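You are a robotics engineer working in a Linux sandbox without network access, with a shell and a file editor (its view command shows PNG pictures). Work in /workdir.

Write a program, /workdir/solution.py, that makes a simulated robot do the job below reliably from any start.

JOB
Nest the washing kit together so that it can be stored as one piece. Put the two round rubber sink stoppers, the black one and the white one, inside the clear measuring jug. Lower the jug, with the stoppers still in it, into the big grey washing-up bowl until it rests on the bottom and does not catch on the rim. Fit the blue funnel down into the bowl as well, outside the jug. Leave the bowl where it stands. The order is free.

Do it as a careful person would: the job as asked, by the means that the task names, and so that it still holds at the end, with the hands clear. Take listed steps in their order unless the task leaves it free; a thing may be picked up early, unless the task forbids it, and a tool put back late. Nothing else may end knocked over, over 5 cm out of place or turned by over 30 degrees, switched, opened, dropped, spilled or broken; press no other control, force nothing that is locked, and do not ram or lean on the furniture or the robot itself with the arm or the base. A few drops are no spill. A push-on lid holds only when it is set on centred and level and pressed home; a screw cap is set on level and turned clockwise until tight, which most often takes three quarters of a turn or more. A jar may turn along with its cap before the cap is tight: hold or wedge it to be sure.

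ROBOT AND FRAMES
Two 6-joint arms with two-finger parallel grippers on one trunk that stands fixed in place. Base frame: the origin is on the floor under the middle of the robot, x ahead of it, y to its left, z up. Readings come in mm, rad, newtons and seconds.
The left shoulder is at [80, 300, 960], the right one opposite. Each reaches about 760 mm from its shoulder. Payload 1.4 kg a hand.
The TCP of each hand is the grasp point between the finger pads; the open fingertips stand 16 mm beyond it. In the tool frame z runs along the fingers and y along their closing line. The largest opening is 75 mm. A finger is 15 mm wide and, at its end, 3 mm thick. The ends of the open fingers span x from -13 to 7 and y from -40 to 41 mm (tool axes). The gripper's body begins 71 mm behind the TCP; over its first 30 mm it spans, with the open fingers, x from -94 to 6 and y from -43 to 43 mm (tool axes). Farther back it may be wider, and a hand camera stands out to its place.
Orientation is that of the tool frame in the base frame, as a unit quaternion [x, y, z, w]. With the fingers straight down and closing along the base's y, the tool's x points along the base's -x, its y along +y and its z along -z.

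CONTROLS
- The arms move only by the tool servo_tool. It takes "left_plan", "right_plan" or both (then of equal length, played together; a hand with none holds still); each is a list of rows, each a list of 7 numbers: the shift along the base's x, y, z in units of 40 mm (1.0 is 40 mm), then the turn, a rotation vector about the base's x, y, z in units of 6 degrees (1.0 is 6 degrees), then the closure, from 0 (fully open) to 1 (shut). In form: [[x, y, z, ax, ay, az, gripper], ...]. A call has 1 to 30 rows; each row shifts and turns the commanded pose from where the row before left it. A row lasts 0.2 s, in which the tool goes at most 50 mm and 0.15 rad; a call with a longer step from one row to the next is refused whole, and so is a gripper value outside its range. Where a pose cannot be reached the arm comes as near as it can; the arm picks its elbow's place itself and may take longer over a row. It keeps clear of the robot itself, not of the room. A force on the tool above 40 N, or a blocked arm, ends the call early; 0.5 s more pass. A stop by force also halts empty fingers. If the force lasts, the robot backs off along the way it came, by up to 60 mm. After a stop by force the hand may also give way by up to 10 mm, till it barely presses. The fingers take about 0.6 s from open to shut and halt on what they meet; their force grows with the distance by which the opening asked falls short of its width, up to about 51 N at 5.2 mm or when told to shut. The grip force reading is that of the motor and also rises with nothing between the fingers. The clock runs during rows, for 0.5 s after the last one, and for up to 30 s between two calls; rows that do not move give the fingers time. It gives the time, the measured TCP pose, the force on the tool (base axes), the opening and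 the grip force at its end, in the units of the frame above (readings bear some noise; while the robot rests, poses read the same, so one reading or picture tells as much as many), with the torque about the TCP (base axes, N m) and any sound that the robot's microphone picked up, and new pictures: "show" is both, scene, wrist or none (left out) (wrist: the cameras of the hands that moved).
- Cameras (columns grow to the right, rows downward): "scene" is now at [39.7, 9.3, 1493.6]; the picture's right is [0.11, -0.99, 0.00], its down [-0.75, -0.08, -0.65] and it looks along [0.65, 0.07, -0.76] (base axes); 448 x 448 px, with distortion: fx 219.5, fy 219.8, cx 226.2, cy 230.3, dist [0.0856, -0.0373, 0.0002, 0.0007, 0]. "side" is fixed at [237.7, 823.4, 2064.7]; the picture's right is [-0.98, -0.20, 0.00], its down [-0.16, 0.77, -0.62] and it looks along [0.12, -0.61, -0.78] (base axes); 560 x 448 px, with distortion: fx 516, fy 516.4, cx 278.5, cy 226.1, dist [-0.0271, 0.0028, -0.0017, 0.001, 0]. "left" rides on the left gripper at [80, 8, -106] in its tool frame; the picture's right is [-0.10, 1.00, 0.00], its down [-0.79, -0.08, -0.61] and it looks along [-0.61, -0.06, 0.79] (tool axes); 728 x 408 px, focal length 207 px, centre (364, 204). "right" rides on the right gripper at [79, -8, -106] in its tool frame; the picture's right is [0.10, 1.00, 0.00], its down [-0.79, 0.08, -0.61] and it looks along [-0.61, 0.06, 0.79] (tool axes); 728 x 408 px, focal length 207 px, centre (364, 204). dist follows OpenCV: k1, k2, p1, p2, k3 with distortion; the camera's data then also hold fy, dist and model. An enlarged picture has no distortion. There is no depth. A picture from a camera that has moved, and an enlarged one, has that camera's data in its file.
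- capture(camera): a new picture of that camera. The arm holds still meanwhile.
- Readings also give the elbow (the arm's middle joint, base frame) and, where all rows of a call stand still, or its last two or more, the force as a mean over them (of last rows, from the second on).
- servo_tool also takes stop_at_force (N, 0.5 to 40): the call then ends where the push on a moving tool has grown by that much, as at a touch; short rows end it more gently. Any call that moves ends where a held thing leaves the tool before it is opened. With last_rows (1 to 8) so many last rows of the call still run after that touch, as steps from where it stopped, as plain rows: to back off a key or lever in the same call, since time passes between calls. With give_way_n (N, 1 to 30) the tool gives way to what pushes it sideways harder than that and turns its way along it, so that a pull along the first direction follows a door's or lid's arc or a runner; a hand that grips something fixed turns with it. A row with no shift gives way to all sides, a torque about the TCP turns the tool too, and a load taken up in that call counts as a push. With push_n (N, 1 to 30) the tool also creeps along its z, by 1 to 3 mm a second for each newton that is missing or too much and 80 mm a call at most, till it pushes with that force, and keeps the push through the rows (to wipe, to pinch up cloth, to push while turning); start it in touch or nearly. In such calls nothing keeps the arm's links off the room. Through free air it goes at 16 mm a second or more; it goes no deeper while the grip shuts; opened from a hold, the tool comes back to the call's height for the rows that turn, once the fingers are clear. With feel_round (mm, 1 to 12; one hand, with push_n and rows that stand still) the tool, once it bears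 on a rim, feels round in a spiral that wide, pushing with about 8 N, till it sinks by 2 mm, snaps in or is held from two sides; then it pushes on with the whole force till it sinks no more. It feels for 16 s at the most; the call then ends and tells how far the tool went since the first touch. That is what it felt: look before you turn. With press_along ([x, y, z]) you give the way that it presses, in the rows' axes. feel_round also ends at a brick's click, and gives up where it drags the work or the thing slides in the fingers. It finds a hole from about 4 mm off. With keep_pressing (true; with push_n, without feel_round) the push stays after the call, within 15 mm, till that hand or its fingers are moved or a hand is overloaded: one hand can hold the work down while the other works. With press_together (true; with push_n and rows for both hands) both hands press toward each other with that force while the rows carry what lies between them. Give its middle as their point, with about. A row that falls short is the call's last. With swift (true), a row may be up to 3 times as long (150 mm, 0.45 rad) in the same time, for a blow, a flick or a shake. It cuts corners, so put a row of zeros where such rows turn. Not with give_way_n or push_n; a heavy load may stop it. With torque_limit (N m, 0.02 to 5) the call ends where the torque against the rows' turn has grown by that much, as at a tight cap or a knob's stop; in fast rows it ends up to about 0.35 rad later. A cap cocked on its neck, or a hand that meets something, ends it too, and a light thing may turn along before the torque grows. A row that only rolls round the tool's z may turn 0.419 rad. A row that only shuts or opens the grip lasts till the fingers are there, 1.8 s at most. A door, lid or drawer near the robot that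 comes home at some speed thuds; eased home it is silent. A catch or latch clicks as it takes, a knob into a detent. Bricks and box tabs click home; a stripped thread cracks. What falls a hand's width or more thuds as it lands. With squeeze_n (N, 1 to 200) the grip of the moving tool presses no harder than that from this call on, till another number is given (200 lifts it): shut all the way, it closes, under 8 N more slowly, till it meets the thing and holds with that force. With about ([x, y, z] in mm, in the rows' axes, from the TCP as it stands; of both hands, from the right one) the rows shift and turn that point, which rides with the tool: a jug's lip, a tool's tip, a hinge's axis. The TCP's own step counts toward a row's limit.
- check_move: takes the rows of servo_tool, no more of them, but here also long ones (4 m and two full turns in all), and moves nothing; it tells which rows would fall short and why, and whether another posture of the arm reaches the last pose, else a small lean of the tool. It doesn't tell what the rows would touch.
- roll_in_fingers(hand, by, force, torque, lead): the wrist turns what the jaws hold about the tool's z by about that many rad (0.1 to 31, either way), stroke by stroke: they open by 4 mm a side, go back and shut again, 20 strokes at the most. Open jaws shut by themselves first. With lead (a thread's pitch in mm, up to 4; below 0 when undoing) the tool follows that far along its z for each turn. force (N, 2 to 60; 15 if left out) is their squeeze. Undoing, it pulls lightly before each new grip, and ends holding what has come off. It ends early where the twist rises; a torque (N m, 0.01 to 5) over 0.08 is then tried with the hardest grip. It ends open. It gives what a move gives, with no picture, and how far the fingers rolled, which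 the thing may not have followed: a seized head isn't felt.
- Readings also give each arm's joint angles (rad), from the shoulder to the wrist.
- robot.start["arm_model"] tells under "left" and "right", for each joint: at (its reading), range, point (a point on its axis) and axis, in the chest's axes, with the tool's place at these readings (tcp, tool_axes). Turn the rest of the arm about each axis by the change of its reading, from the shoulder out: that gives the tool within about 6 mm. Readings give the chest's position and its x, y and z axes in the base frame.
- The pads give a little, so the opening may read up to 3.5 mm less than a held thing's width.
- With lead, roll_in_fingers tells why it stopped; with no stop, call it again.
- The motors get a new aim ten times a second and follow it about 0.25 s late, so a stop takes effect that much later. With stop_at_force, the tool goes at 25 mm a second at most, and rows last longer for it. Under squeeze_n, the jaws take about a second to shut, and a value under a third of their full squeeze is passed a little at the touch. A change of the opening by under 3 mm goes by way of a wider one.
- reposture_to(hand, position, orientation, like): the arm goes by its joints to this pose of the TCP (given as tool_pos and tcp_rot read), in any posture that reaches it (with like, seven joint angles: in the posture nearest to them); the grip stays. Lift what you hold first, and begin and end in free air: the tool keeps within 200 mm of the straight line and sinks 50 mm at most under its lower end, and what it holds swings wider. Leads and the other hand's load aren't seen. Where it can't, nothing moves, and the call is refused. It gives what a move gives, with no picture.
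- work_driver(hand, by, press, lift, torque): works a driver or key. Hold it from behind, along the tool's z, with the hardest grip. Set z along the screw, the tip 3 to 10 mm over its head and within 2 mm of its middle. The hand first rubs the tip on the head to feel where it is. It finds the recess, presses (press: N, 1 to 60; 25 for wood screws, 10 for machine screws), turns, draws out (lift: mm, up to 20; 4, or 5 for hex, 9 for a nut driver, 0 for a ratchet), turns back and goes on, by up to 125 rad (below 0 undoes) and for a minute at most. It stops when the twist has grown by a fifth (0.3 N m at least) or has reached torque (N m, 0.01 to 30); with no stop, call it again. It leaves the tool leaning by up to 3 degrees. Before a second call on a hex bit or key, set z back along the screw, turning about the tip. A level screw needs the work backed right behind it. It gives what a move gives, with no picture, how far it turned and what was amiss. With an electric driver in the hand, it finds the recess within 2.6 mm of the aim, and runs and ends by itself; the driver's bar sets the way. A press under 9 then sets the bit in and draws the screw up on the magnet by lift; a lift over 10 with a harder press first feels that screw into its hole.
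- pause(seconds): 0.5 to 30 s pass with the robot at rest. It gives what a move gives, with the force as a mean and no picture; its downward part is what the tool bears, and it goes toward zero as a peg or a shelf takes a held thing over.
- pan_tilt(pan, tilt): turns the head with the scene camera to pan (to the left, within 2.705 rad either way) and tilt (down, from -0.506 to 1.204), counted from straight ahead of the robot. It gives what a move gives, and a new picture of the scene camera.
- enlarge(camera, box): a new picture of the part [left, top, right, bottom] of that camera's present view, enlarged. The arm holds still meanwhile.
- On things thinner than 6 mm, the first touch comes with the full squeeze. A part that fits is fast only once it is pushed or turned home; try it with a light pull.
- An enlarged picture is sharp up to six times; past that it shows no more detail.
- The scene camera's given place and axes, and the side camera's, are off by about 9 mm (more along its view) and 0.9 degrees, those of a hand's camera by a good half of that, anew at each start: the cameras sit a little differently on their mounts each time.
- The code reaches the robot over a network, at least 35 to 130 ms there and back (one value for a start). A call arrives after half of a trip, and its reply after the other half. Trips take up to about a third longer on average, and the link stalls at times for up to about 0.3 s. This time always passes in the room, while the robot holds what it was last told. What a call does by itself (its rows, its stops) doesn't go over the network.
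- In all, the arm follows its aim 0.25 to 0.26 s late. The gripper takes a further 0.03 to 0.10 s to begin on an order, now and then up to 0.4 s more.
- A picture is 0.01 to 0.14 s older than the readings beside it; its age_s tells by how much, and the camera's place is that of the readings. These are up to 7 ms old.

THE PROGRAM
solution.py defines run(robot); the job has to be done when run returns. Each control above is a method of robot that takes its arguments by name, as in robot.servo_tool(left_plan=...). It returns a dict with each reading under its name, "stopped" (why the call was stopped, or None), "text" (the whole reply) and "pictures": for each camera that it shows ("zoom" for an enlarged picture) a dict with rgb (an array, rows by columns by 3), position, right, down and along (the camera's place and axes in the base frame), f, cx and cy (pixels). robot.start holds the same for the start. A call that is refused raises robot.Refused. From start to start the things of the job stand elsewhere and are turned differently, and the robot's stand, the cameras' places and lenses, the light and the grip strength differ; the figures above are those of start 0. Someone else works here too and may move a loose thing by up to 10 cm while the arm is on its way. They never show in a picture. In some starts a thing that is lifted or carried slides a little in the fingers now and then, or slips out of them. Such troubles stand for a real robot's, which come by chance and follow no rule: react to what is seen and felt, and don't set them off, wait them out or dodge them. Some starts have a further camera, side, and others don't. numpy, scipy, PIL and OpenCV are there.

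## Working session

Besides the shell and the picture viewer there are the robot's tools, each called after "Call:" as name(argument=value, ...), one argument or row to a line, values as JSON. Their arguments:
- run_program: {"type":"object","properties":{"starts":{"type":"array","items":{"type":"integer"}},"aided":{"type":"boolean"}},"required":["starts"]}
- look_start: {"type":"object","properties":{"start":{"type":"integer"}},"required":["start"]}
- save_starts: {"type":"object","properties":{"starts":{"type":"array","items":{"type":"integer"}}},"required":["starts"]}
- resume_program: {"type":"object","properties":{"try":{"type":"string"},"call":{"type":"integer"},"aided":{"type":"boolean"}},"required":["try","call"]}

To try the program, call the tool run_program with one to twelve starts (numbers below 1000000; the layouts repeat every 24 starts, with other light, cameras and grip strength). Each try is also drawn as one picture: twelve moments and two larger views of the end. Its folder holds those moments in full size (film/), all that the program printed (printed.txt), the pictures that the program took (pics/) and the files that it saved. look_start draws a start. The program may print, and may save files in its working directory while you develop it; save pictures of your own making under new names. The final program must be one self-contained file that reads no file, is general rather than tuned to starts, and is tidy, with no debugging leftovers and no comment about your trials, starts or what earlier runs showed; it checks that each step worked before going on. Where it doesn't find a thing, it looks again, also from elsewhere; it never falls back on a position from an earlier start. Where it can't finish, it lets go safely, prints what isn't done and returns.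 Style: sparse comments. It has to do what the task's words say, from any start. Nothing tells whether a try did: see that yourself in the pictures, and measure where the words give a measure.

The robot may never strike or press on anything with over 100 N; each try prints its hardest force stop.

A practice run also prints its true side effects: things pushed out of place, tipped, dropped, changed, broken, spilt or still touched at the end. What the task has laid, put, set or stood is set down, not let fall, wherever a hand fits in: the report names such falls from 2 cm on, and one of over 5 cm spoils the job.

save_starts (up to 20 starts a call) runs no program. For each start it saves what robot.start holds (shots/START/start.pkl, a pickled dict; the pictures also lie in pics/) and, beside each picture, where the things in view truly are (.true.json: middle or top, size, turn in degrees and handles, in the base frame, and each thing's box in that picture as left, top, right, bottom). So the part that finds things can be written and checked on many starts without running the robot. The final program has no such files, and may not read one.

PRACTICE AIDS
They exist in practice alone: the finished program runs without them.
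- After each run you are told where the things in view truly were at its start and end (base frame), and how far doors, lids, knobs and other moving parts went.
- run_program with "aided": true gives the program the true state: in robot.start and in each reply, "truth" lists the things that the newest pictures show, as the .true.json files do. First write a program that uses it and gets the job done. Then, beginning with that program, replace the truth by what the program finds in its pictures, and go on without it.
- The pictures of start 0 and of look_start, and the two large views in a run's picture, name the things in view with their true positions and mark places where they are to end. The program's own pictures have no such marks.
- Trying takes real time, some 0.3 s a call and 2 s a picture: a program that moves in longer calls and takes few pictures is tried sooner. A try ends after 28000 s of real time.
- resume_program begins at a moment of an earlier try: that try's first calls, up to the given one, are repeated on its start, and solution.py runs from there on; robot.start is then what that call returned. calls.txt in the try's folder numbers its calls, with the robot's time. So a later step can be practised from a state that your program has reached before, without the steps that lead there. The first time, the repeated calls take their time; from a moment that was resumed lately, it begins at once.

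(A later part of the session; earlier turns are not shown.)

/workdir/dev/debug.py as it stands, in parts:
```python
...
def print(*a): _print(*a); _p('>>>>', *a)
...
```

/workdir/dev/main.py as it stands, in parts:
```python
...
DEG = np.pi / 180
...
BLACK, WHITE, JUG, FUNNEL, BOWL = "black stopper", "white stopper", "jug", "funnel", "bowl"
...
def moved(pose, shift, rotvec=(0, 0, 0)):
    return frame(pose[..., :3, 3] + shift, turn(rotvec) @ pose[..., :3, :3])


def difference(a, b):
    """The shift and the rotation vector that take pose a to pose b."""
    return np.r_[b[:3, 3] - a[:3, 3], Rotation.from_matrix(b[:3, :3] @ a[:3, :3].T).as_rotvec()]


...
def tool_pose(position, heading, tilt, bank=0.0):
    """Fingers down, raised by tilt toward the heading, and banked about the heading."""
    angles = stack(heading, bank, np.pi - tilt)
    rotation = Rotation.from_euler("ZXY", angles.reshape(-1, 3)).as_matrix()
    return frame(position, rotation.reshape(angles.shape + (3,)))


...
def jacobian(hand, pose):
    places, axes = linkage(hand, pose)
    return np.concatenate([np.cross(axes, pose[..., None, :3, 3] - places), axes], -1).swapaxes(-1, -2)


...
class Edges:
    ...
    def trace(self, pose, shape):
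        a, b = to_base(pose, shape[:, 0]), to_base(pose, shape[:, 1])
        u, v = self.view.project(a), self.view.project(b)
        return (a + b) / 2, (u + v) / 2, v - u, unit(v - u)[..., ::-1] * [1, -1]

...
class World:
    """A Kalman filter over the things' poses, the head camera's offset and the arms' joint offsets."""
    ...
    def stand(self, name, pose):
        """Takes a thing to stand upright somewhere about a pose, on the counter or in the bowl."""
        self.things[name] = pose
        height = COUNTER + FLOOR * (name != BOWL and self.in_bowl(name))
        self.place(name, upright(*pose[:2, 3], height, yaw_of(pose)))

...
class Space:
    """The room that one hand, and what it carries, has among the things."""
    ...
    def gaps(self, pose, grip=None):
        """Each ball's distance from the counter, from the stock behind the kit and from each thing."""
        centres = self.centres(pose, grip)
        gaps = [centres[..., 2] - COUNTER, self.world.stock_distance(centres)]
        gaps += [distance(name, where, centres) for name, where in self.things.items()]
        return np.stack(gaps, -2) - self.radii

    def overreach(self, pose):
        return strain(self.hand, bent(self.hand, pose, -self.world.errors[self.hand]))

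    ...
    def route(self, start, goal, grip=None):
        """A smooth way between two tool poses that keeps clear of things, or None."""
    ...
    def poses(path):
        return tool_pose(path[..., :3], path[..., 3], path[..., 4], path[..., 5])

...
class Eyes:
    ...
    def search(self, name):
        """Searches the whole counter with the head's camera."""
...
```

```bash
cd /workdir/dev && cat src/5_arm.py src/6_eyes.py
```

```text
# Moving

class Setback(Exception):
    """A step did not work; the job takes stock and tries again."""


class Arm:
    # By how much the soft joints trail their command: with friction, at rest, and under the jug.
    FRICTION = np.array([3, 10, 6, 6, 4, 4]) / 1000
    DROOP = np.array([0, 3, 0, 2, 0, 0]) / 1000
    SAG = np.array([0, 8, 8, 22, 0, 0]) / 1000

    def __init__(self, robot, world, hand):
        self.robot, self.world, self.hand = robot, world, hand
        self.reply = robot.start
        self.aim = self.reading()
        self.opening = self.width()
        self.picture = robot.start["pictures"][hand]
        self.mount = np.linalg.inv(self.reading()) @ camera_pose(self.picture)
        self.load, self.grip = None, None
        self.rest = tool_pose([230, 480 * SIDE[hand], 1050], 46 * DEG * SIDE[hand], 35 * DEG)

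    def reading(self):
        rotation = Rotation.from_quat(self.reply[self.hand + "_tcp_rot"]).as_matrix()
        return frame(self.reply[self.hand + "_tool_pos"], rotation)

    def pose(self):
        return self.world.corrected(self.hand, self.reading())

    def miss(self, goal):
        return np.linalg.norm(goal[:3, 3] - self.pose()[:3, 3])

    def width(self):
        return self.reply[self.hand + "_gripper_width"]

    def space(self):
        return Space(self.world, self.hand, max(self.opening, self.width()), self.load)

    def droop(self):
        return self.DROOP + self.SAG * {None: 0, JUG: 1}.get(self.load, 0.2)

    def turns(self, start, end):
        return np.linalg.solve(jacobian(self.hand, start), difference(start, end))

    def send(self, aims):
        closure = float(np.clip(1 - self.opening / 75, 0, 1))
        rows = []
        for a, b in zip([self.aim, *aims], aims):
            step = difference(a, b) / np.repeat([40, 6 * DEG], 3)
            count = int(np.linalg.norm(step.reshape(2, 3), axis=1).max() / 1.2) + 1
            rows += [(step / count).tolist() + [closure]] * count
        for first in range(0, len(rows), 30):
            try:
                self.reply = self.robot.servo_tool(**{self.hand + "_plan": rows[first:first + 30]})
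                trouble = self.reply["stopped"] or "out of reach" in self.reply["text"] and "out of reach"
            except self.robot.Refused as refusal:
                trouble = repr(refusal)
            if trouble:
                self.aim = self.reading()
                raise Setback(f"the {self.hand} arm stopped: {trouble}")
        self.aim = aims[-1]

    def track(self, targets, insist=False):
        """Commands poses with the lead that the joints need to get there."""
        reading = self.reading()
        lead = self.turns(reading, self.aim) + self.droop()
        kept = np.clip(lead, -2.5 * self.FRICTION, 2.5 * self.FRICTION) * insist
        aims = []
        for a, b in zip([reading, *targets], targets):
            lead = np.clip(lead + 8 * self.turns(a, b), np.minimum(kept, -self.FRICTION), np.maximum(kept, self.FRICTION))
            aims.append(bent(self.hand, b, lead - self.droop()))
        self.send(aims + aims[-1:] * 2)

    def follow(self, path, pace=24.0):
        """Goes through poses at a pace in mm a row, easing in and out."""
        path = [self.reading(), *self.world.as_read(self.hand, np.array(path))]
        steps = np.array([difference(a, b) for a, b in zip(path, path[1:])])
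        sizes = np.linalg.norm(steps.reshape(-1, 2, 3), axis=2) / [pace, pace / 280]
        marks = np.r_[0, np.cumsum(sizes.max(1) + 1e-6)]
        times = np.linspace(0, 1, int(marks[-1]) + 3)[1:]
        places = np.interp(marks[-1] * times**2 * (3 - 2 * times), marks, np.arange(len(path)))
        legs = np.minimum(places.astype(int), len(steps) - 1)
        self.track([moved(path[i], *((place - i) * steps[i]).reshape(2, 3)) for i, place in zip(legs, places)])

    def travel(self, goal, pace=24.0):
        path = self.space().route(self.pose(), goal, self.grip)
        if path is None:
            raise Setback(f"there is no clear way for the {self.hand} hand")
        self.follow(path, pace)
        if self.miss(goal) > 25:
            raise Setback(f"something holds up the {self.hand} hand")

    def settle(self, goal, tolerance=1.8, tries=3):
        for _ in range(tries):
            if self.miss(goal) > tolerance:
                self.track([self.world.as_read(self.hand, goal)], insist=True)

    def fingers(self, opening):
        self.opening = opening
        self.send([self.aim] * 2)

    def let_go(self, opening):
        """Takes the tension out of the arm first, so that the hand stays put as it opens."""
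        self.load, self.grip = None, None
        self.send([bent(self.hand, self.reading(), -self.DROOP)] * 2)
        self.fingers(opening)

    def camera(self, picture=None, tool=np.eye(4), past_load=True):
        """A view from the hand's camera with the hand, and what it holds, blanked out."""
        view = View(picture or self.picture, tool @ self.mount)
        for block in hand_blocks(self.width()):
            view.block(to_base(tool, block))
        if past_load and self.load not in (None, JUG):
            shape = OUTLINE[self.load](to_local(self.grip, self.mount[:3, 3]))
            view.block(to_base(tool @ self.grip, shape[:, 0]))
        return view

    def blank_out(self, view):
        balls = hand_balls(self.width())
        balls[:, :3] = to_base(self.pose(), balls[:, :3])
        for ball in np.vstack([balls, chain(45, *linkage(self.hand, self.pose())[0][1:5])]):
            radius = (ball[3] + 8) / view.scale(ball[:3])
            cv2.circle(view.free, view.project(ball[:3]).astype(int).tolist(), int(radius), 0, -1)

    def calibrate(self):
        picture = self.robot.enlarge(camera=self.hand, box=[190, 130, 540, 326])["pictures"]["zoom"]
        fits = [camera_offset(View(p, self.mount), self.width()) for p in (picture, self.picture)]
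        offset, score = max(fits, key=lambda fit: fit[1])
        if score > 0.4:
            self.mount = moved(self.mount, -offset)


# Looking

MATCH = {BLACK: 0.55, WHITE: 0.6, FUNNEL: 0.6, JUG: 0.5, BOWL: 0.5}
SLACK = spread(4, 4, 2, 0.012, 0.012, 0.04)
GAZES = ((0.0, 0.85), (-0.45, 0.95), (0.45, 0.75))


class Eyes:
    def __init__(self, robot, world, arms):
        self.robot, self.world, self.arms = robot, world, arms
        self.scene, self.gaze = None, None

    def turn_head(self, gaze):
        if gaze != self.gaze:
            self.scene, self.gaze = self.robot.pan_tilt(pan=gaze[0], tilt=gaze[1])["pictures"]["scene"], gaze

    def enlarge(self, eye, whole, centre, radius):
        """A picture of the part of a camera's whole view that holds a ball."""
        height, width = whole.free.shape
        corners = whole.project(centre + radius * np.vstack([np.eye(3), -np.eye(3)]) @ whole.pose[:3, :3].T)
        low = np.clip(corners.min(0), 0, [width - 60, height - 60])
        high = np.clip(corners.max(0), low + 60, [width, height])
        return self.robot.enlarge(camera=eye, box=[int(v) for v in (*low, *high)])["pictures"]["zoom"]

    def view(self, eye, name, centre, radius):
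        """A view in which to look for a thing, and the pose reading of what bears the camera."""
        if eye == "scene":
            whole = View(self.scene, self.world.corrected(eye, camera_pose(self.scene)))
            picture = self.enlarge(eye, whole, centre, radius)
            reading = camera_pose(picture)
            view = View(picture, self.world.corrected(eye, reading))
            for arm in self.arms.values():
                arm.blank_out(view)
        else:
            arm = self.arms[eye]
            reading = arm.reading()
            self.world.drift(eye, reading)
            picture = self.enlarge(eye, arm.camera(tool=arm.pose()), centre, radius)
            view = arm.camera(picture, arm.pose(), past_load=name != arm.load)
        view.bowl = None if name == BOWL else self.world.things[BOWL]
        return view, reading

    def sight(self, eye, name, span=0):
        """Measures a thing where it is expected, or finds it within span of there."""
        world = self.world
        guess = world.things[name]
        size = np.hypot(RADIUS[name], HEIGHT[name] / 2)
        view, reading = self.view(eye, name, middle(name, guess), 1.15 * size + 30 + span)
        doubt = np.linalg.inv(np.linalg.inv(world.doubt(eye, reading, name) + SLACK)
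                              + np.linalg.inv(spread(20, 20, 30, 0.2, 0.2, 0.15)))
        pose, covariance, score = detect(view, name, guess, doubt, span)
        if score < (MATCH[name] if span else 0.45):
            return False
        noise = covariance + outline_error(view, name, pose)
        if not span and world.observe(eye, reading, name, pose, noise):
            return True
        if any(arm.load == name for arm in self.arms.values()):
            return False
        world.stand(name, pose)
        return world.observe(eye, reading, name, pose, noise)

    def search(self, name):
        """Searches the whole counter with the head's camera."""
        found = []
        for y in (50,) if name == BOWL else (-360, 30, 420):
            view, _ = self.view("scene", name, np.array([600, y, COUNTER + 50]), 380 if name == BOWL else 300)
            found.append(detect(view, name, upright(600, y, COUNTER, 0), spread(15, 15, 6, 0.01, 0.01, 0.1), 240))
        for pose, _, score in sorted(found, key=lambda match: -match[2]):
            if score > MATCH[name] - 0.1:
                self.world.stand(name, pose)
                if self.sight("scene", name, 0 if name == BOWL else 20):
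                    return True
        return False

    def locate(self, name):
        self.turn_head(GAZES[0])
        if name in self.world.things and self.sight("scene", name):
            return True
        for gaze in GAZES:
            self.turn_head(gaze)
            if self.search(name):
                return True
        self.world.things.pop(name, None)
        return False

    def measure_grip(self, arm):
        """Measures how a held thing sits in the fingers, from the hand and from the head."""
        world, name = self.world, arm.load
        lever = leverage(arm.pose()[:3, :3] @ arm.grip[:3, 3])
        world.drift(arm.hand, arm.reading())
        world.hang(name, arm.hand, arm.reading(), arm.grip, lever @ spread(3, 3, 9, 0.05, 0.05, 0.1) @ lever.T)
        behind_wall = name == JUG and world.in_bowl(JUG)
        from_head = name not in STOPPERS and self.sight("scene", name)
        from_hand = not behind_wall and self.sight(arm.hand, name)
        arm.grip = np.linalg.inv(arm.pose()) @ world.things[name]
        return from_head or from_hand

    def jug_shades(self):
        """The brightness over the jug's lower part, as logarithms against its surroundings."""
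        self.turn_head(GAZES[0])
        centre, steps = self.world.things[JUG][:3, 3] + 30 * UP, np.arange(-44, 45, 2)
        view, _ = self.view("scene", JUG, centre, 130)
        grid, red = stack(steps, steps[:, None], 0), blur(view.rgb[..., 0], 4) + 1
        shades = sample(red, view.project(centre + grid @ view.pose[:3, :3].T))
        return np.log(shades[np.linalg.norm(grid, axis=-1) < 45] / np.median(red) + 1e-3)
```

```bash
cd /workdir/dev && cat src/7_job.py; cat debug.py; cat summ.py
```

```text
# The job

HELD_WIDTH = {BLACK: (6, 22), WHITE: (6, 22), FUNNEL: (7, 22), JUG: (0.8, 14)}


class Job:
    def __init__(self, robot):
        self.world = World()
        self.arms = {hand: Arm(robot, self.world, hand) for hand in SIDE}
        self.eyes = Eyes(robot, self.world, self.arms)

    def remaining(self):
        world = self.world
        return ([name for name in STOPPERS if name not in world.in_jug]
                + [name for name in (FUNNEL, JUG) if not world.in_bowl(name)])

    def clear_view(self):
        for arm in self.arms.values():
            start = arm.reading()
            back = moved(start, [-excess(start[0, 3] - 260), 0, 0])
            arm.follow([back, moved(back, UP * excess(1000 - start[2, 3])), arm.rest])
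            arm.calibrate()

    def survey(self):
        for name in THINGS:
            if name not in self.world.in_jug and not self.eyes.locate(name):
                raise Setback(f"the {name} is nowhere to be seen")

    def inspect(self, arm, name, near):
        arm.travel(plan_vantage(arm.space(), arm.camera(), name, near, arm.grip))
        if not any(self.eyes.sight(eye, name, span) for eye, span in ((arm.hand, 0), ("scene", 0), (arm.hand, 120))):
            raise Setback(f"the {name} is no longer where it was")

    def pick(self, arm, name):
        world = self.world
        arm.opening = OPEN[name]
        top = world.things[name][:3, 3] + (HEIGHT[name] + 50) * UP
        self.inspect(arm, name, tool_pose(top, bearing(arm.hand, top), 45 * DEG))
        before, grasp = plan_grasp(world, arm.hand, name)
        planned = world.things[name][:3, 3]
        arm.travel(before)
        for _ in range(4):
            seen = self.eyes.sight(arm.hand, name) or self.eyes.sight("scene", name)
            shift = world.things[name][:3, 3] - planned
            if not seen or np.linalg.norm(shift) > 15:
                raise Setback(f"the {name} is no longer where it was")
            goal = moved(grasp, shift)
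            if arm.miss(goal) < 3:
                break
            if arm.miss(goal) > 10:
                arm.follow([goal], 12)
            arm.settle(goal)
        arm.fingers(0)
        low, high = HELD_WIDTH[name]
        if not low < arm.width() < high:
            raise Setback(f"the fingers missed the {name}")
        arm.load, arm.grip = name, np.linalg.inv(arm.pose()) @ world.things[name]
        arm.follow([moved(arm.pose(), 30 * UP)], 10)
        self.check_hold(arm)

    def check_hold(self, arm):
        name = arm.load
        if not self.eyes.measure_grip(arm) and arm.width() < HELD_WIDTH[name][0]:
            arm.load, arm.grip = None, None
            raise Setback(f"the {name} has left the fingers")

    def bring(self, arm, target):
        """Carries the load to where its target is in view. Gives the poses to let go in and to withdraw to."""
        release, _ = plan_release(self.world, arm.hand, arm.load, arm.grip)
        rise = COUNTER + HEIGHT[target] + 30 - (release @ arm.grip)[2, 3]
        self.inspect(arm, target, moved(release, rise * UP))
        self.check_hold(arm)
        return plan_release(self.world, arm.hand, arm.load, arm.grip)

    def put_in_jug(self, arm, name):
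        release, away = self.bring(arm, JUG)
        arm.travel(release, 14)
        arm.settle(release, 3, 2)
        self.check_hold(arm)
        seen = self.eyes.sight(arm.hand, JUG) or self.eyes.sight("scene", JUG)
        x, y, z = to_local(self.world.things[JUG], (arm.pose() @ arm.grip)[:3, 3])
        if not seen or np.hypot(x, y) > 40 or z > HEIGHT[JUG] - 10:
            raise Setback(f"the {name} is not down in the jug")
        arm.let_go(RELEASE[name])
        del self.world.things[name]
        arm.follow([away], 12)

    def put_in_bowl(self, arm, name):
        release, away = self.bring(arm, BOWL)
        arm.travel(moved(release, 26 * UP), 16)
        self.check_hold(arm)
        self.set_down(arm, COUNTER + FLOOR)
        arm.follow([moved(arm.pose(), away[:3, 3] - release[:3, 3])], 10)

    def set_down(self, arm, level):
        name = arm.load
        arm.follow([moved(arm.pose(), (level - 4 - (arm.pose() @ arm.grip)[2, 3]) * UP)], 8)
        where = arm.pose() @ arm.grip
        if where[2, 3] > level + 20:
            raise Setback(f"the {name} does not go all the way down")
        arm.let_go(RELEASE[name])
        self.world.stand(name, where)

    def nest(self, name):
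        arm = self.arms["left" if name == FUNNEL else "right"]
        put = self.put_in_jug if name in STOPPERS else self.put_in_bowl
        for attempt in range(3):
            try:
                self.check_hold(arm) if attempt else self.pick(arm, name)
                put(arm, name)
            except Setback as setback:
                print(f"Setback: {setback}.")
            if not arm.load:
                break
        if not arm.opening:
            arm.let_go(OPEN[name])
        arm.travel(arm.rest)

    def work(self):
        self.clear_view()
        self.survey()
        for _ in range(10):
            if not self.remaining():
                break
            name = self.remaining()[0]
            shades = self.eyes.jug_shades() if name in STOPPERS else None
            self.nest(name)
            if name in STOPPERS and self.eyes.locate(JUG):
                change = (self.eyes.jug_shades() - shades) * (1 if name == WHITE else -1)
                if np.percentile(change, 94) > 0.14:
                    self.world.in_jug.add(name)
                    self.world.things.pop(name, None)
            self.survey()
        print("remaining", self.remaining())


def run(robot):
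    Job(robot).work()


# ---------------- development only ----------------
import pickle as _pk, time as _time, traceback as _tb, copy as _copy
np.set_printoptions(precision=1, suppress=True, linewidth=220)
_N = {'black sink stopper': BLACK, 'white sink stopper': WHITE, 'measuring jug': JUG, 'washing up bowl': BOWL, 'funnel': FUNNEL}
_T, _LOG, _IMS, _S = {}, [], [], dict(calls=0, t=0)
def _d(v):
    v = np.array(v, float); v[3:] /= DEG; return v
class _Spy:
    def __init__(s, robot):
        s._r = robot; s.Refused = robot.Refused; s.start = s._eat(robot.start)
    def _eat(s, r):
        for t in r.pop('truth', []):
            if t['name'] in _N: _T[_N[t['name']]] = t
        _S['t'] = r.get('time_s', _S['t'])
        return r
    def __getattr__(s, k):
        f = getattr(s._r, k)
        def call(**kw):
            r = s._eat(f(**kw)); _S['calls'] += 1
            odd = {a: b for a, b in r.items() if 'times;' not in a and not a.startswith(('left_', 'right_', 'left joints', 'right joints', 'chest', 'head', 'time', 'pic', 'text', 'stopped'))}
            if odd or r.get('stopped'): _p('   !!', r.get('stopped'), odd)
            return r
        return call
_F = open('trace.txt', 'w'); _print = print
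def _p(*a): _print('[%3d %5.1f]' % (_S['calls'], _S['t']), *a, file=_F, flush=True)
def print(*a): _print(*a); _p('>>>>', *a)
def _true(name):
    t = _T.get(name)
    if t is None: return None
    a = t['yaw'] * DEG; off = {JUG: 15, FUNNEL: 10}.get(name, 0)
    return np.array([t['centre'][0] - off * np.cos(a), t['centre'][1] - off * np.sin(a), t['foot_top_z'][0], t['tilt']])
_detect = detect
def detect(view, name, guess, doubt, span=0, **kw):
    res = _detect(view, name, guess, doubt, span, **kw)
    im = 255 * (view.rgb[:, :, ::-1] / 255.) ** .75; im[view.free < .5, 2] += 25; im = np.clip(im, 0, 255).astype(np.uint8).copy()
    e = Edges(view, OUTLINE[name])
    for pose, col in ((guess, (255, 80, 0)), (res[0], (0, 255, 255))):
        P, U, _, _ = e.trace(pose, e.shape(pose)); sh = view.shows(P)
        for p in U[sh]: cv2.circle(im, tuple(np.round(p * 16).astype(int)), 14, col, -1, cv2.LINE_AA, 4)
    cv2.putText(im, '%d c%d %s %.2f' % (len(_IMS), _S['calls'], name, res[2]), (6, 20), 0, .6, (0, 255, 0), 2)
    _IMS.append(cv2.imencode('.jpg', im)[1]); _S['last'] = (res[2], sh.mean(), _d(difference(guess, res[0])))
    v = dict(view.__dict__); v['rgb'] = cv2.imencode('.png', view.rgb.astype(np.uint8))[1]; v['free'] = np.packbits(view.free > .5)
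    _LOG.append((v, name, guess, doubt, span, res, _T.get(name)))
    return res
def _wrap(cls, key, after):
    f = getattr(cls, key)
    def g(*a, **k):
        r = f(*a, **k); after(r, *a, **k); return r
    setattr(cls, key, g)
def _sight(r, s, eye, name, span=0, **k):
    t = _true(name); w = s.world
    _p('#%d sight' % (len(_IMS) - 1), eye, name, span, r, 'q %.2f vis %.2f' % _S['last'][:2], 'inn', _S['last'][2], 'err', None if t is None or name not in w.things else w.things[name][:3, 3] - t[:3], 'eye', _d(w.errors[eye]))
_wrap(Eyes, 'sight', _sight)
_wrap(Eyes, 'measure_grip', lambda r, s, arm: _p('  GRIP', arm.load, r, 'tcp', np.linalg.inv(arm.grip)[:3, 3], 'w', arm.width(), 'est', (arm.pose() @ arm.grip)[:3, 3], '%.0f' % (lean(arm.pose() @ arm.grip) / DEG), 'true', _true(arm.load)))
_wrap(Arm, 'follow', lambda r, s, path, pace=0: _p('  follow', s.hand, _d(tool_numbers(path[-1])), 'off', _d(difference(path[-1], s.pose())), s.reply[s.hand + '_ft_force']))
_wrap(Arm, 'settle', lambda r, s, goal, *a, **k: _p('  settle', 'off', _d(difference(goal, s.pose())), 'lead', difference(s.reading(), s.aim)[:3], s.reply[s.hand + '_ft_force']))
_wrap(Arm, 'fingers', lambda r, s, o: _p('  fingers', o, s.width(), s.reply[s.hand + '_grip_force']))
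_co = camera_offset
def camera_offset(v, o):
    r = _co(v, o); _p('  calib', r[0], '%.2f' % r[1]); return r
_M, _O = [], []
_wrap(Arm, 'send', lambda r, s, aims: _M.append((s.hand, s.load, np.array(aims), s.reading(), s.reply[s.hand + '_joint angles'], s.reply[s.hand + '_ft_force'])))
_ob = World.observe
def _observe(s, eye, reading, name, pose, noise):
    _O.append((eye, reading, name, np.linalg.inv(s.corrected(eye, reading)) @ pose, noise, _T.get(name), len(_M)))
    return _ob(s, eye, reading, name, pose, noise)
World.observe = _observe
_run = run
def run(robot):
    t = _time.process_time()
    try: _run(_Spy(robot))
    except Exception: print(_tb.format_exc())
    print('cpu %.0f' % (_time.process_time() - t))
    _pk.dump((_IMS, _LOG, _M, _O), open('log.pkl', 'wb'))
import sys,glob,re,numpy as np,pickle
from main import *; from tp import tpose
np.set_printoptions(precision=0,suppress=True,linewidth=220)
num=lambda s:np.array(s.split(),float)
for d in sorted(glob.glob('/workdir/runs/'+sys.argv[1])):
    out=[]; G={}; Q={}
    for l in open(d+'/trace.txt'):
        m=re.search(r'(#\d+) sight (\w+) ([a-z ]+) (\d+) (\w+) q (\S+) vis (\S+) inn \[(.*?)\]',l)
        if m:
            c=int(l[1:4]); inn=num(m[8])
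            if m[5]=='False' or (c>24 and m[4]!='0'): out.append('%s %s %s %s %s q%s v%s'%(m[1],m[2],m[3][:6],m[4],m[5][0],m[6],m[7]))
            else: Q[m[3][:3]]=min(Q.get(m[3][:3],1),float(m[6]))
        m=re.search(r'GRIP ([a-z ]+) (\w+) tcp \[(.*?)\] w (\S+)',l)
        if m: G.setdefault(m[1][:3],[]).append(np.r_[num(m[3]),float(m[4])])
        if '!!' in l or '>>>>' in l and 'cpu' not in l and 'remaining []' not in l: out.append(l.strip()[:200])
    print(d.split('/')[-1],' '.join('%s %s'%(k,'/'.join('%.0f'%g[2] for g in v)) for k,v in G.items()),'| minq',*Q.values(),'|','; '.join(out))
    L=pickle.load(open(d+'/log.pkl','rb'))[1]; last={}; ev=[]
    for i,(v,name,_,_,_,res,t) in enumerate(L):
        if t is None: continue
        p=np.r_[t['centre'],t['yaw']]
        if name in last and t['foot_top_z'][0]<860 and 2.5<np.linalg.norm((p-last[name])[:2]): ev.append('#%d %s moved %s'%(i,name,p-last[name]))
        last[name]=p
    if ev: print('       ',*ev)
```

```bash
cd /workdir/runs && ls | tail -15; tail -22 012_start43/trace.txt | cut -c1-250; cat 012_start43/printed.txt | tail -20; ls 012_start43 012_start43/film; cat ../dev/tp.py
```

```text
011_start6
011_start7
011_start8
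012_start24
012_start25
012_start28
012_start36
012_start38
012_start43
012_start53
012_start57
012_start66
012_start79
012_start80
012_start91
[127 182.2]   GRIP jug True tcp [ 50.6 -22.6 119.2] w 6.6 est [546.   11.9 884.6] 1 true [550.6  12.  882.    0. ]
[128 184.5]   follow right [544.6 -42.5 977.7  -6.9  41.9   2.5] off [ 2.5  1.4  5.9  0.5 -0.8  0.1] [7.2, 5.7, 4.4]
[130 188.0]   fingers 26.0 25.7 0.1
[131 190.0]   follow right [ 527.3  -39.5 1013.9   -6.6   42.5    2.9] off [ 0.9 -0.2 -3.4 -0.1  0.1  0.2] [0.9, -0.8, -2.3]
[131 190.0] >>>> Traceback (most recent call last):
  File "solution.py", line 1305, in run
    try: _run(_Spy(robot))
         ~~~~^^^^^^^^^^^^^
  File "solution.py", line 1232, in run
    Job(robot).work()
    ~~~~~~~~~~~~~~~^^
  File "solution.py", line 1221, in work
    self.nest(name)
    ~~~~~~~~~^^^^^^
  File "solution.py", line 1211, in nest
    arm.travel(arm.rest)
    ~~~~~~~~~~^^^^^^^^^^
  File "solution.py", line 943, in travel
    raise Setback(f"there is no clear way for the {self.hand} hand")
<run_path>.Setback: there is no clear way for the right hand

[131 190.0] >>>> cpu 42
Traceback (most recent call last):
  File "solution.py", line 1305, in run
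    try: _run(_Spy(robot))
         ~~~~^^^^^^^^^^^^^
  File "solution.py", line 1232, in run
    Job(robot).work()
    ~~~~~~~~~~~~~~~^^
  File "solution.py", line 1221, in work
    self.nest(name)
    ~~~~~~~~~^^^^^^
  File "solution.py", line 1211, in nest
    arm.travel(arm.rest)
    ~~~~~~~~~~^^^^^^^^^^
  File "solution.py", line 943, in travel
    raise Setback(f"there is no clear way for the {self.hand} hand")
<run_path>.Setback: there is no clear way for the right hand

cpu 42
012_start43:
calls.txt
film
film.png
log.pkl
pics
printed.txt
solution.py
trace.txt

012_start43/film:
00_0s.png
01_11s.png
02_25s.png
03_38s.png
04_55s.png
05_69s.png
06_87s.png
07_104s.png
08_125s.png
09_140s.png
10_170s.png
11_190s.png
import sys,time
from main import *; from common import truth
np.set_printoptions(precision=0,suppress=True,linewidth=220)
N={'black':BLACK,'white':WHITE,'jug':JUG,'funnel':FUNNEL,'bowl':BOWL}
def tpose(n,t):
    a=t['yaw']*DEG; off={JUG:15,FUNNEL:10}.get(n,0)
    return upright(t['centre'][0]-off*np.cos(a),t['centre'][1]-off*np.sin(a),858,a)
def tn(p): 
    v=tool_numbers(p); v[3:]/=DEG; return v[:5]
def sim(s):
    T=truth(s); w=World(); w.things={N[k]:tpose(N[k],T[k]) for k in N}
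    print('start',s,{k:(int(v[0,3]),int(v[1,3]),int(yaw_of(v)/DEG)) for k,v in w.things.items()})
    for name,hand in ((BLACK,'right'),(WHITE,'right'),(FUNNEL,'left'),(JUG,'right')):
        t=time.time()
        before,pose=plan_grasp(w,hand,name); grip=np.linalg.inv(pose)@w.things[name]; t1=time.time()-t
        sp=Space(w,hand,OPEN[name],ignore=[name]); g0=sp.gaps(pose).min(); own=Space(w,hand,OPEN[name]).gaps(pose).min()
        rel,away=plan_release(w,hand,name,grip); t2=time.time()-t
        sp=Space(w,hand,14,name); up=moved(rel,[0,0,15 if name in STOPPERS else 26]); path=sp.route(moved(pose,[0,0,30]),up,grip)
        P=rel@grip; tgt=w.things[JUG if name in STOPPERS else BOWL]
        print('  %-6s'%name[:6],tn(pose),'gap %.0f own %.0f or %.0f'%(g0,own,sp.overreach(pose).max()),'rel',tn(rel),P[:3,3]-tgt[:3,3],'lean %.0f gap %.0f/%.0f or %.0f'%(lean(P)/DEG,Space(w,hand,RELEASE[name],ignore=[name]).gaps(rel).min(),sp.gaps(up,grip).min(),sp.overreach(rel).max()),
          'NO PATH' if path is None else 'path gap %.0f or %.0f lean %.0f'%(sp.gaps(path,grip).min(),sp.overreach(path).max(),lean(path@grip).max()/DEG),'t %.1f %.1f %.1f'%(t1,t2,time.time()-t))
        w.things[name]=P
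        if name in STOPPERS: del w.things[name]; w.in_jug.add(name)
if __name__=='__main__':
    for s in map(int,sys.argv[1:]): sim(s)
```

View /workdir/runs/012_start43/film.png

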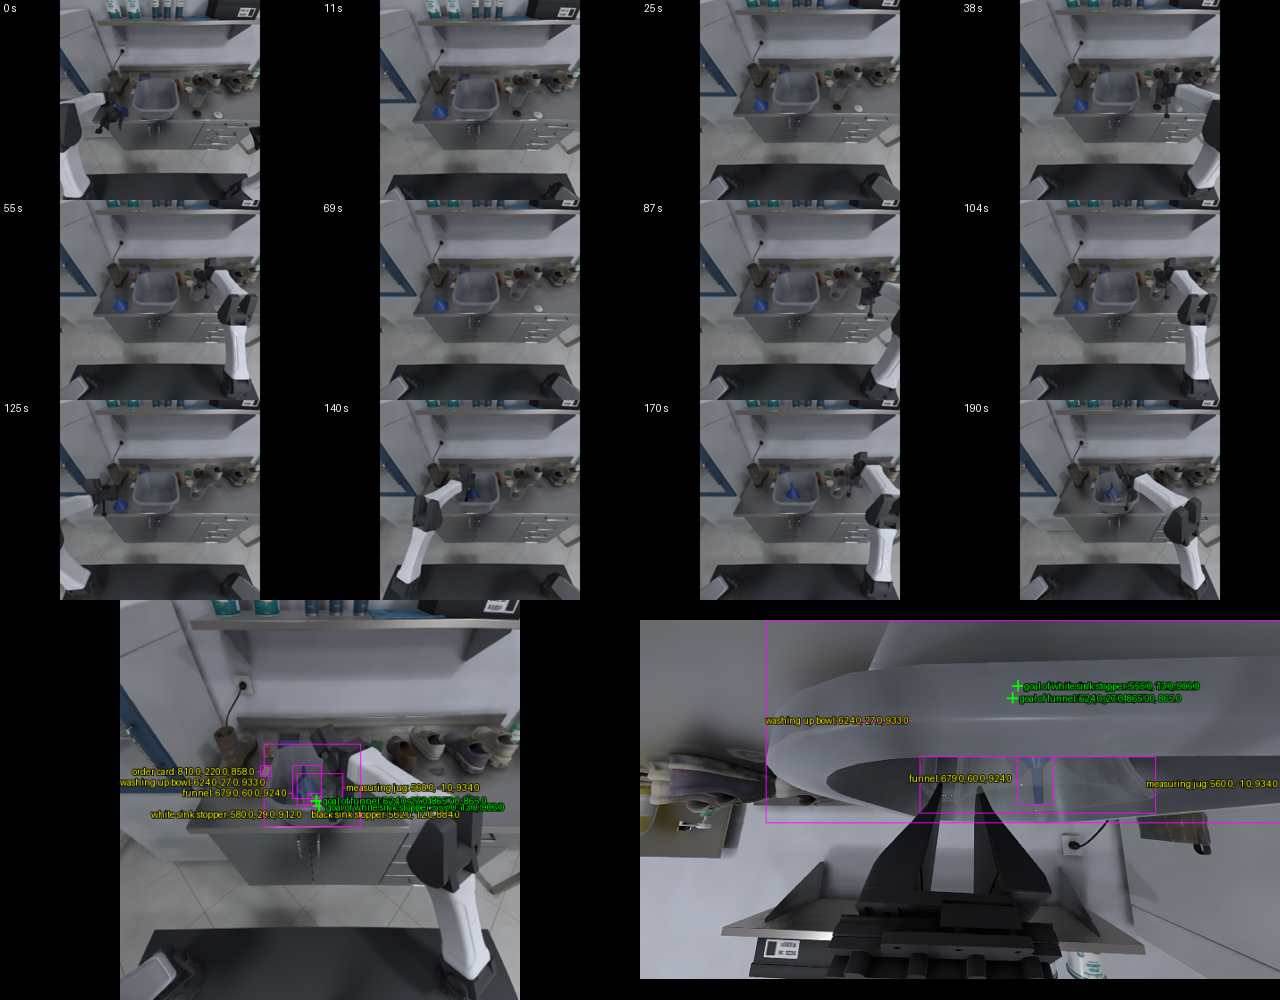

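```bash
cd /workdir/runs && tail -52 012_start43/trace.txt | head -36| cut -c1-250
```

```text
[ 99 137.3]   follow left [676.7  74.9 988.7  -8.8  58.6   0. ] off [-2.5  0.4  1.2  0.   0.3 -0.2] [-4.7, 1.7, -0.5]
[100 137.3] #52 sight scene funnel 0 True q 0.86 vis 0.41 inn [ 0.4 -4.4 -0.8 -0.2  0.1 -0. ] err [-4.6  0.9  1.7] eye [ 5.2  6.6 20.8 -0.3 -0.1  0.2]
[101 137.3] #53 sight left funnel 0 True q 0.87 vis 0.41 inn [-0.7  1.9 -0.1 -0.4 -1.9 -0.1] err [-5.6  1.1  2.6] eye [-0.   0.  -0.   2.4 -1.2 -0.5]
[101 137.3]   GRIP funnel True tcp [  1.2   0.3 101.5] w 15.6 est [672.1  69.9 889.6] 1 true [677.7  68.8 887.    1. ]
[102 139.8]   follow left [673.1  71.7 959.5  -9.   58.5  -0.1] off [ 4.4 -0.6  6.8 -0.4 -1.4  0.3] [7.0, -4.4, 1.0]
[104 142.0]   fingers 32.0 31.6 0.0
[105 144.0]   follow left [663.2  73.3 999.6  -8.7  59.9  -0.3] off [ 0.4  0.9 -4.8 -0.   0.5  0.1] [4.7, -0.5, 0.0]
[106 150.6]   follow left [ 230.  480. 1050.   46.   35.    0.] off [ 1.3  0.5 -0.8 -0.3  0.4 -0.1] [-0.3, -2.3, -2.3]
[107 150.6] #54 sight scene bowl 0 True q 0.83 vis 1.00 inn [-0.4  0.5  0.1  0.2  0.1 -0.1] err [-4.2  0.5 -0. ] eye [ 5.3  6.7 20.8 -0.3 -0.1  0.2]
[108 150.6] #55 sight scene funnel 0 True q 0.95 vis 1.00 inn [ 1.   0.6 -0.  -0.  -0.1  0. ] err [-3.8  0.4 -0. ] eye [ 5.3  6.6 20.7 -0.3 -0.1  0.2]
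[109 150.6] #56 sight scene jug 0 True q 0.74 vis 1.00 inn [ 0.1  0.2  0.5 -0.1  0.2  0.4] err [-3.1 -2.   0.3] eye [ 5.4  6.8 20.7 -0.3 -0.1  0.2]
[110 156.4]   follow right [ 594.6 -309.3 1063.9   -3.9   41.3    0. ] off [-0.3  0.  -0.7 -0.1 -0.4 -0.1] [-7.2, -0.6, -4.2]
[111 156.4] #57 sight right jug 0 True q 0.75 vis 0.85 inn [ 0.3  1.5 -2.4 -0.8  0.1 -1. ] err [-2.9 -1.7  0.3] eye [ 0.  -0.   0.   1.1  1.1  0.2]
[112 161.0]   follow right [ 609.8 -346.9 1030.6  -26.9   41.7    3. ] off [ 0.1  1.3  1.1 -0.  -0.4  0.2] [-1.1, -0.2, 0.7]
[113 161.0] #58 sight right jug 0 True q 0.72 vis 0.80 inn [ 0.5 -5.5 -0.3 -0.4  0.2 -0.4] err [-2.9 -1.7  0.3] eye [ 0.  -0.   0.   1.1  0.9  0.1]
[114 163.6]   follow right [ 625.6 -353.8  978.3  -26.9   41.7    3. ] off [ 0.4  1.4  2.1  0.2 -0.5  0. ] [1.2, -0.1, 1.5]
[116 165.9]   settle off [-0.6  0.3 -0.3  0.2  0.2  0.1] lead [1.9 1.2 1.8] [-4.7, 0.1, -1.8]
[117 165.9] #59 sight right jug 0 True q 0.79 vis 0.77 inn [ 3.2 -0.7  0.7 -0.3 -0.2 -0.9] err [-2.8 -1.7  0.2] eye [ 0.  -0.   0.   1.1  0.8 -0. ]
[118 167.5]   fingers 0 6.6 56.1
[119 169.3]   follow right [ 625.8 -352.9 1007.8  -26.6   41.8    3.3] off [-0.5  1.5 -3.8 -0.   0.5  0.1] [-4.5, -0.4, -3.3]
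[120 169.3] #60 sight scene jug 0 True q 0.76 vis 0.58 inn [-2.7 -2.3  1.9  0.7  0.3  3.9] err [-6.5  0.3  4.3] eye [ 4.8  6.7 20.8 -0.3 -0.1  0.2]
[121 169.3] #61 sight right jug 0 True q 0.81 vis 0.67 inn [ 4.2 -1.1 -2.5  0.2 -0.2 -1.3] err [-3.4 -0.7  2. ] eye [ 0.  -0.   0.   1.1  0.7 -0.2]
[121 169.3]   GRIP jug True tcp [ 49.2 -23.1 118.9] w 6.6 est [ 646.1 -302.7  885. ] 1 true [ 649.5 -302.   883.     1. ]
[122 175.9]   follow right [ 410.1  -72.1 1171.5    3.8   45.7    0. ] off [-3.8 -1.5  4.1 -0.1 -0.   0.1] [-1.7, -1.9, -4.7]
[123 175.9] #62 sight right bowl 0 True q 0.75 vis 0.90 inn [ 1.1 -2.1 -1.9 -0.3  0.   0.6] err [-3.8  1.1 -0.1] eye [ 0.  -0.   0.   1.1  0.6 -0.1]
[124 175.9] #63 sight scene jug 0 True q 0.65 vis 0.72 inn [-2.3  2.7 -1.6 -0.4  0.8  4.6] err [ 1.2 -3.4  7.9] eye [ 5.8  6.6 21.1 -0.3 -0.1  0.2]
[125 175.9] #64 sight right jug 0 True q 0.67 vis 0.65 inn [ 1.1 -1.   0.1  0.4 -0.3 -3.3] err [ 1.9 -3.8  7.7] eye [ 0.  -0.   0.   1.1  0.7 -0.1]
[125 175.9]   GRIP jug True tcp [ 49.9 -23.5 119.8] w 6.6 est [ 407.   -23.1 1053.7] 5 true [ 405.1  -19.3 1046.     5. ]
[126 182.2]   follow right [ 546.1  -43.3 1007.7   -7.2   42.1    2.9] off [-0.6 -0.2 -3.4 -0.4  0.2  0.3] [0.0, 0.6, -0.9]
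[127 182.2] #65 sight scene jug 0 True q 0.76 vis 0.41 inn [-4.3 -0.   2.7 -0.5  0.5 -1.4] err [-4.7 -0.1  2.6] eye [ 6.1  6.4 21.3 -0.3 -0.2  0.2]
[127 182.2]   GRIP jug True tcp [ 50.6 -22.6 119.2] w 6.6 est [546.   11.9 884.6] 1 true [550.6  12.  882.    0. ]
[128 184.5]   follow right [544.6 -42.5 977.7  -6.9  41.9   2.5] off [ 2.5  1.4  5.9  0.5 -0.8  0.1] [7.2, 5.7, 4.4]
[130 188.0]   fingers 26.0 25.7 0.1
[131 190.0]   follow right [ 527.3  -39.5 1013.9   -6.6   42.5    2.9] off [ 0.9 -0.2 -3.4 -0.1  0.1  0.2] [0.9, -0.8, -2.3]
[131 190.0] >>>> Traceback (most recent call last):
  File "solution.py", line 1305, in run
```

```bash
cd /workdir/dev && cat > t43.py <<'E'
from main import *
import pickle
np.set_printoptions(precision=0,suppress=True,linewidth=220)
L=pickle.load(open('/workdir/runs/012_start43/log.pkl','rb'))
w=World()
for v,name,g,d,s,res,t in L[1]:
    if name in (BOWL,FUNNEL,JUG): w.things[name]=res[0]
w.stand(JUG,w.things[JUG])
hand,load,aims,reading,_,_=L[2][-1]
start=moved(tool_pose([527.3,-39.5,1013.9],-6.6*DEG,42.5*DEG,2.9*DEG),[.9,-.2,-3.4])
w.errors['right']=np.linalg.solve(jacobian('right',reading),difference(reading,start))
sp=Space(w,'right',26)
goal=tool_pose([230,-480,1050],-46*DEG,35*DEG)
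print(sp.gaps(start).min(-1),sp.things.keys())
rel=sp.relax
def r(path,grip):
    p=rel(path,grip)
    for a,b in zip(path,p): print(a[:3],b[:3],b[3:]/DEG,sp.gaps(sp.poses(a)).min(-1),sp.gaps(sp.poses(b)).min(-1),sp.overreach(sp.poses(b)))
    return p
sp.relax=r
print(sp.route(start,goal) is None)
E
python t43.py
```

```text
[137. 171.  41. 164.   1.] dict_keys(['bowl', 'funnel', 'jug'])
[ 528.  -40. 1010.] [ 528.  -40. 1010.] [-7. 42.  3.] [137. 171.  41. 164.   1.] [137. 171.  41. 164.   1.] [0. 0. 0. 0. 0. 0.]
[ 518.  -55. 1012.] [ 519.  -53. 1035.] [-8. 42.  3.] [138. 181.  31. 182.  -4.] [162. 180.  49. 183.  15.] [0. 0. 0. 0. 0. 0.]
[ 507.  -71. 1013.] [ 508.  -67. 1050.] [-9. 42.  3.] [140. 190.  19. 197.  11.] [177. 189.  42. 203.  31.] [0. 0. 0. 0. 0. 0.]
[ 496.  -87. 1015.] [ 498.  -82. 1059.] [-11.  42.   3.] [141. 200.   4. 213.  30.] [185. 199.  40. 222.  47.] [0. 0. 0. 0. 0. 0.]
[ 486. -103. 1016.] [ 488.  -98. 1064.] [-12.  42.   3.] [143. 210.  -5. 228.  49.] [190. 208.  42. 241.  63.] [0. 0. 0. 0. 0. 0.]
[ 475. -118. 1018.] [ 477. -113. 1066.] [-14.  41.   3.] [144. 219.  -3. 244.  67.] [193. 218.  45. 259.  79.] [0. 0. 0. 0. 0. 0.]
[ 464. -134. 1019.] [ 466. -129. 1068.] [-15.  41.   2.] [145. 229.   3. 260.  86.] [194. 228.  48. 277.  95.] [0. 0. 0. 0. 0. 0.]
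[ 454. -150. 1020.] [ 456. -145. 1068.] [-16.  41.   2.] [147. 239.  21. 277. 105.] [194. 237.  53. 295. 112.] [0. 0. 0. 0. 0. 0.]
[ 443. -166. 1022.] [ 445. -161. 1068.] [-18.  41.   2.] [148. 249.  40. 294. 124.] [194. 247.  62. 313. 130.] [0. 0. 0. 0. 0. 0.]
[ 432. -181. 1023.] [ 434. -177. 1067.] [-19.  40.   2.] [150. 258.  59. 311. 144.] [194. 257.  75. 330. 147.] [0. 0. 0. 0. 0. 0.]
[ 422. -197. 1025.] [ 423. -193. 1067.] [-21.  40.   2.] [151. 268.  78. 329. 163.] [193. 267.  89. 345. 165.] [0. 0. 0. 0. 0. 0.]
[ 411. -213. 1026.] [ 413. -209. 1066.] [-22.  40.   2.] [152. 278.  98. 346. 182.] [192. 277. 106. 361. 184.] [0. 0. 0. 0. 0. 0.]
[ 400. -228. 1027.] [ 402. -225. 1065.] [-24.  40.   2.] [154. 288. 117. 364. 199.] [191. 287. 123. 377. 202.] [0. 0. 0. 0. 0. 0.]
[ 390. -244. 1029.] [ 391. -241. 1064.] [-25.  39.   2.] [155. 298. 136. 382. 216.] [190. 297. 140. 393. 221.] [0. 0. 0. 0. 0. 0.]
[ 379. -260. 1030.] [ 380. -257. 1063.] [-26.  39.   2.] [157. 308. 155. 400. 233.] [190. 307. 158. 410. 240.] [0. 0. 0. 0. 0. 0.]
[ 368. -276. 1032.] [ 370. -273. 1062.] [-28.  39.   1.] [158. 318. 174. 418. 250.] [189. 317. 176. 427. 258.] [0. 0. 0. 0. 0. 0.]
[ 358. -291. 1033.] [ 359. -288. 1061.] [-29.  38.   1.] [160. 328. 193. 436. 267.] [188. 327. 195. 444. 274.] [0. 0. 0. 0. 0. 0.]
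[ 347. -307. 1034.] [ 348. -304. 1060.] [-31.  38.   1.] [161. 338. 209. 454. 284.] [187. 337. 214. 461. 290.] [0. 0. 0. 0. 0. 0.]
[ 336. -323. 1036.] [ 337. -320. 1059.] [-32.  38.   1.] [162. 348. 226. 472. 302.] [186. 347. 232. 478. 307.] [0. 0. 0. 0. 0. 0.]
[ 326. -338. 1037.] [ 327. -336. 1058.] [-33.  38.   1.] [164. 358. 242. 491. 319.] [185. 357. 249. 496. 323.] [0. 0. 0. 0. 0. 0.]
[ 315. -354. 1039.] [ 316. -352. 1057.] [-35.  37.   1.] [165. 368. 259. 509. 337.] [184. 367. 265. 514. 340.] [0. 0. 0. 0. 0. 0.]
[ 305. -370. 1040.] [ 305. -368. 1057.] [-36.  37.   1.] [167. 378. 276. 528. 354.] [183. 378. 281. 531. 357.] [0. 0. 0. 0. 0. 0.]
[ 294. -386. 1042.] [ 294. -384. 1056.] [-38.  37.   1.] [168. 388. 294. 546. 372.] [182. 388. 297. 549. 374.] [0. 0. 0. 0. 0. 0.]
[ 283. -401. 1043.] [ 284. -400. 1055.] [-39.  36.   1.] [169. 399. 311. 564. 390.] [181. 398. 314. 567. 391.] [0. 0. 0. 0. 0. 0.]
[ 273. -417. 1044.] [ 273. -416. 1054.] [-40.  36.   0.] [171. 409. 329. 581. 407.] [180. 408. 331. 584. 409.] [0. 0. 0. 0. 0. 0.]
[ 262. -433. 1046.] [ 262. -432. 1053.] [-42.  36.   0.] [172. 419. 346. 597. 425.] [179. 419. 348. 600. 426.] [0. 0. 0. 0. 0. 0.]
[ 251. -449. 1047.] [ 251. -448. 1052.] [-43.  36.   0.] [174. 429. 364. 614. 443.] [178. 429. 365. 616. 444.] [0. 0. 0. 0. 0. 0.]
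[ 241. -464. 1049.] [ 241. -464. 1051.] [-45.  35.   0.] [175. 440. 382. 631. 461.] [177. 440. 382. 632. 462.] [0. 0. 0. 0. 0. 0.]
[ 230. -480. 1050.] [ 230. -480. 1050.] [-46.  35.   0.] [176. 450. 399. 648. 479.] [176. 450. 399. 648. 479.] [0. 0. 0. 0. 0. 0.]
False
```

```bash
cd /workdir/dev && cat > nudge.py <<'E'
import sys,glob,re,pickle,numpy as np
from main import *
np.set_printoptions(precision=0,suppress=True,linewidth=220)
num=lambda s:np.array(s.split(),float)
for pat in sys.argv[1:]:
  for d in sorted(glob.glob('/workdir/runs/'+pat)):
    L=pickle.load(open(d+'/log.pkl','rb'))[1]; lines=open(d+'/trace.txt').read().split('\n'); out=[]
    for i,l in enumerate(lines):
        if 'fingers 26.0' in l:
            g=[x for x in lines[:i] if 'GRIP' in x][-1]
            if 'stopper' not in g: continue
            idx=lambda xs:[int(re.search(r'#(\d+)',x)[1]) for x in xs if re.search(r'sight \w+ jug',x)]
            a,b=idx(lines[:i])[-2:]; c=idx(lines[i:])[0]
            P=[np.array(L[k][6]['centre']) for k in (a,b,c)]
            f=[x for x in lines[:i] if 'follow' in x][-1]; tl=num(re.search(r'follow \w+ \[(.*?)\]',f)[1])
            t=num(re.search(r'true \[(.*?)\]',g)[1])
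            out.append('h%3.0f lean%2.0f tilt%2.0f in%2.0f out%2.0f jt%s'%(t[2]-862,t[3],tl[4],np.linalg.norm(P[1]-P[0]),np.linalg.norm(P[2]-P[1]),L[b][6]['tilt']))
    print(d.split('/')[-1].ljust(12),' | '.join(out))
E
python nudge.py '011*' '012*'
```

```text
011_start10  h 63 lean11 tilt50 in 0 out 2 jt0 | h 66 lean11 tilt50 in 0 out 1 jt0
011_start11  h 65 lean 9 tilt43 in 0 out 0 jt0 | h 56 lean 9 tilt44 in 1 out 1 jt0
011_start13  h 48 lean 1 tilt21 in 0 out 0 jt0 | h 48 lean 2 tilt21 in 0 out 0 jt0
011_start15  h 66 lean10 tilt46 in 0 out 0 jt0 | h 59 lean10 tilt46 in 0 out 4 jt0
011_start16  h 75 lean13 tilt52 in 0 out 1 jt0 | h 69 lean11 tilt52 in 0 out 5 jt0
011_start17  h 59 lean 9 tilt43 in 2 out 0 jt0 | h 61 lean10 tilt42 in 0 out 0 jt0
011_start18  h 59 lean 9 tilt42 in 2 out 0 jt0 | h 56 lean10 tilt41 in 0 out 1 jt0
011_start2   h 57 lean10 tilt42 in 2 out 1 jt0 | h 60 lean 9 tilt42 in 0 out 0 jt0
011_start3   h 65 lean 9 tilt41 in 2 out 0 jt0 | h 60 lean10 tilt41 in 1 out 0 jt0
011_start6   h 40 lean15 tilt38 in 0 out 0 jt0 | h 48 lean 1 tilt21 in 0 out 0 jt0
011_start7   h 74 lean 2 tilt54 in 0 out 1 jt0 | h 73 lean12 tilt53 in 0 out 0 jt0
011_start8   h 74 lean10 tilt54 in 0 out 5 jt0 | h 71 lean11 tilt52 in 1 out 4 jt0
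012_start24  h 42 lean 9 tilt36 in 0 out 0 jt0 | h 47 lean 1 tilt21 in 0 out 0 jt0
012_start25  h 67 lean11 tilt48 in 0 out 1 jt0 | h 65 lean10 tilt47 in 0 out 1 jt0
012_start28  h 64 lean10 tilt45 in 0 out 0 jt0 | h 63 lean10 tilt45 in 0 out 2 jt0
012_start36  h 44 lean 9 tilt39 in 4 out 0 jt0 | h 47 lean 1 tilt21 in 0 out 1 jt0
012_start38  h 64 lean10 tilt45 in 1 out 1 jt0 | h 60 lean 9 tilt44 in 0 out 4 jt0
012_start43  h 59 lean 7 tilt41 in 0 out 0 jt0 | h 62 lean10 tilt41 in 1 out 0 jt0
012_start53  h 86 lean10 tilt61 in 0 out 0 jt0 | h 83 lean10 tilt60 in 0 out 4 jt0
012_start57  h 75 lean11 tilt55 in 3 out 2 jt0 | h 71 lean11 tilt54 in 2 out 0 jt0
012_start66  h 59 lean10 tilt42 in 0 out 2 jt0 | h 55 lean10 tilt41 in 0 out 1 jt0
012_start79  h 75 lean 3 tilt55 in 2 out 0 jt0 | h 74 lean11 tilt54 in 0 out 0 jt0
012_start80  h 78 lean 3 tilt56 in 0 out 0 jt0 | h 77 lean12 tilt56 in 0 out 3 jt0
012_start91  h 57 lean 8 tilt43 in 4 out 0 jt0 | h 61 lean11 tilt42 in 0 out 0 jt0
```

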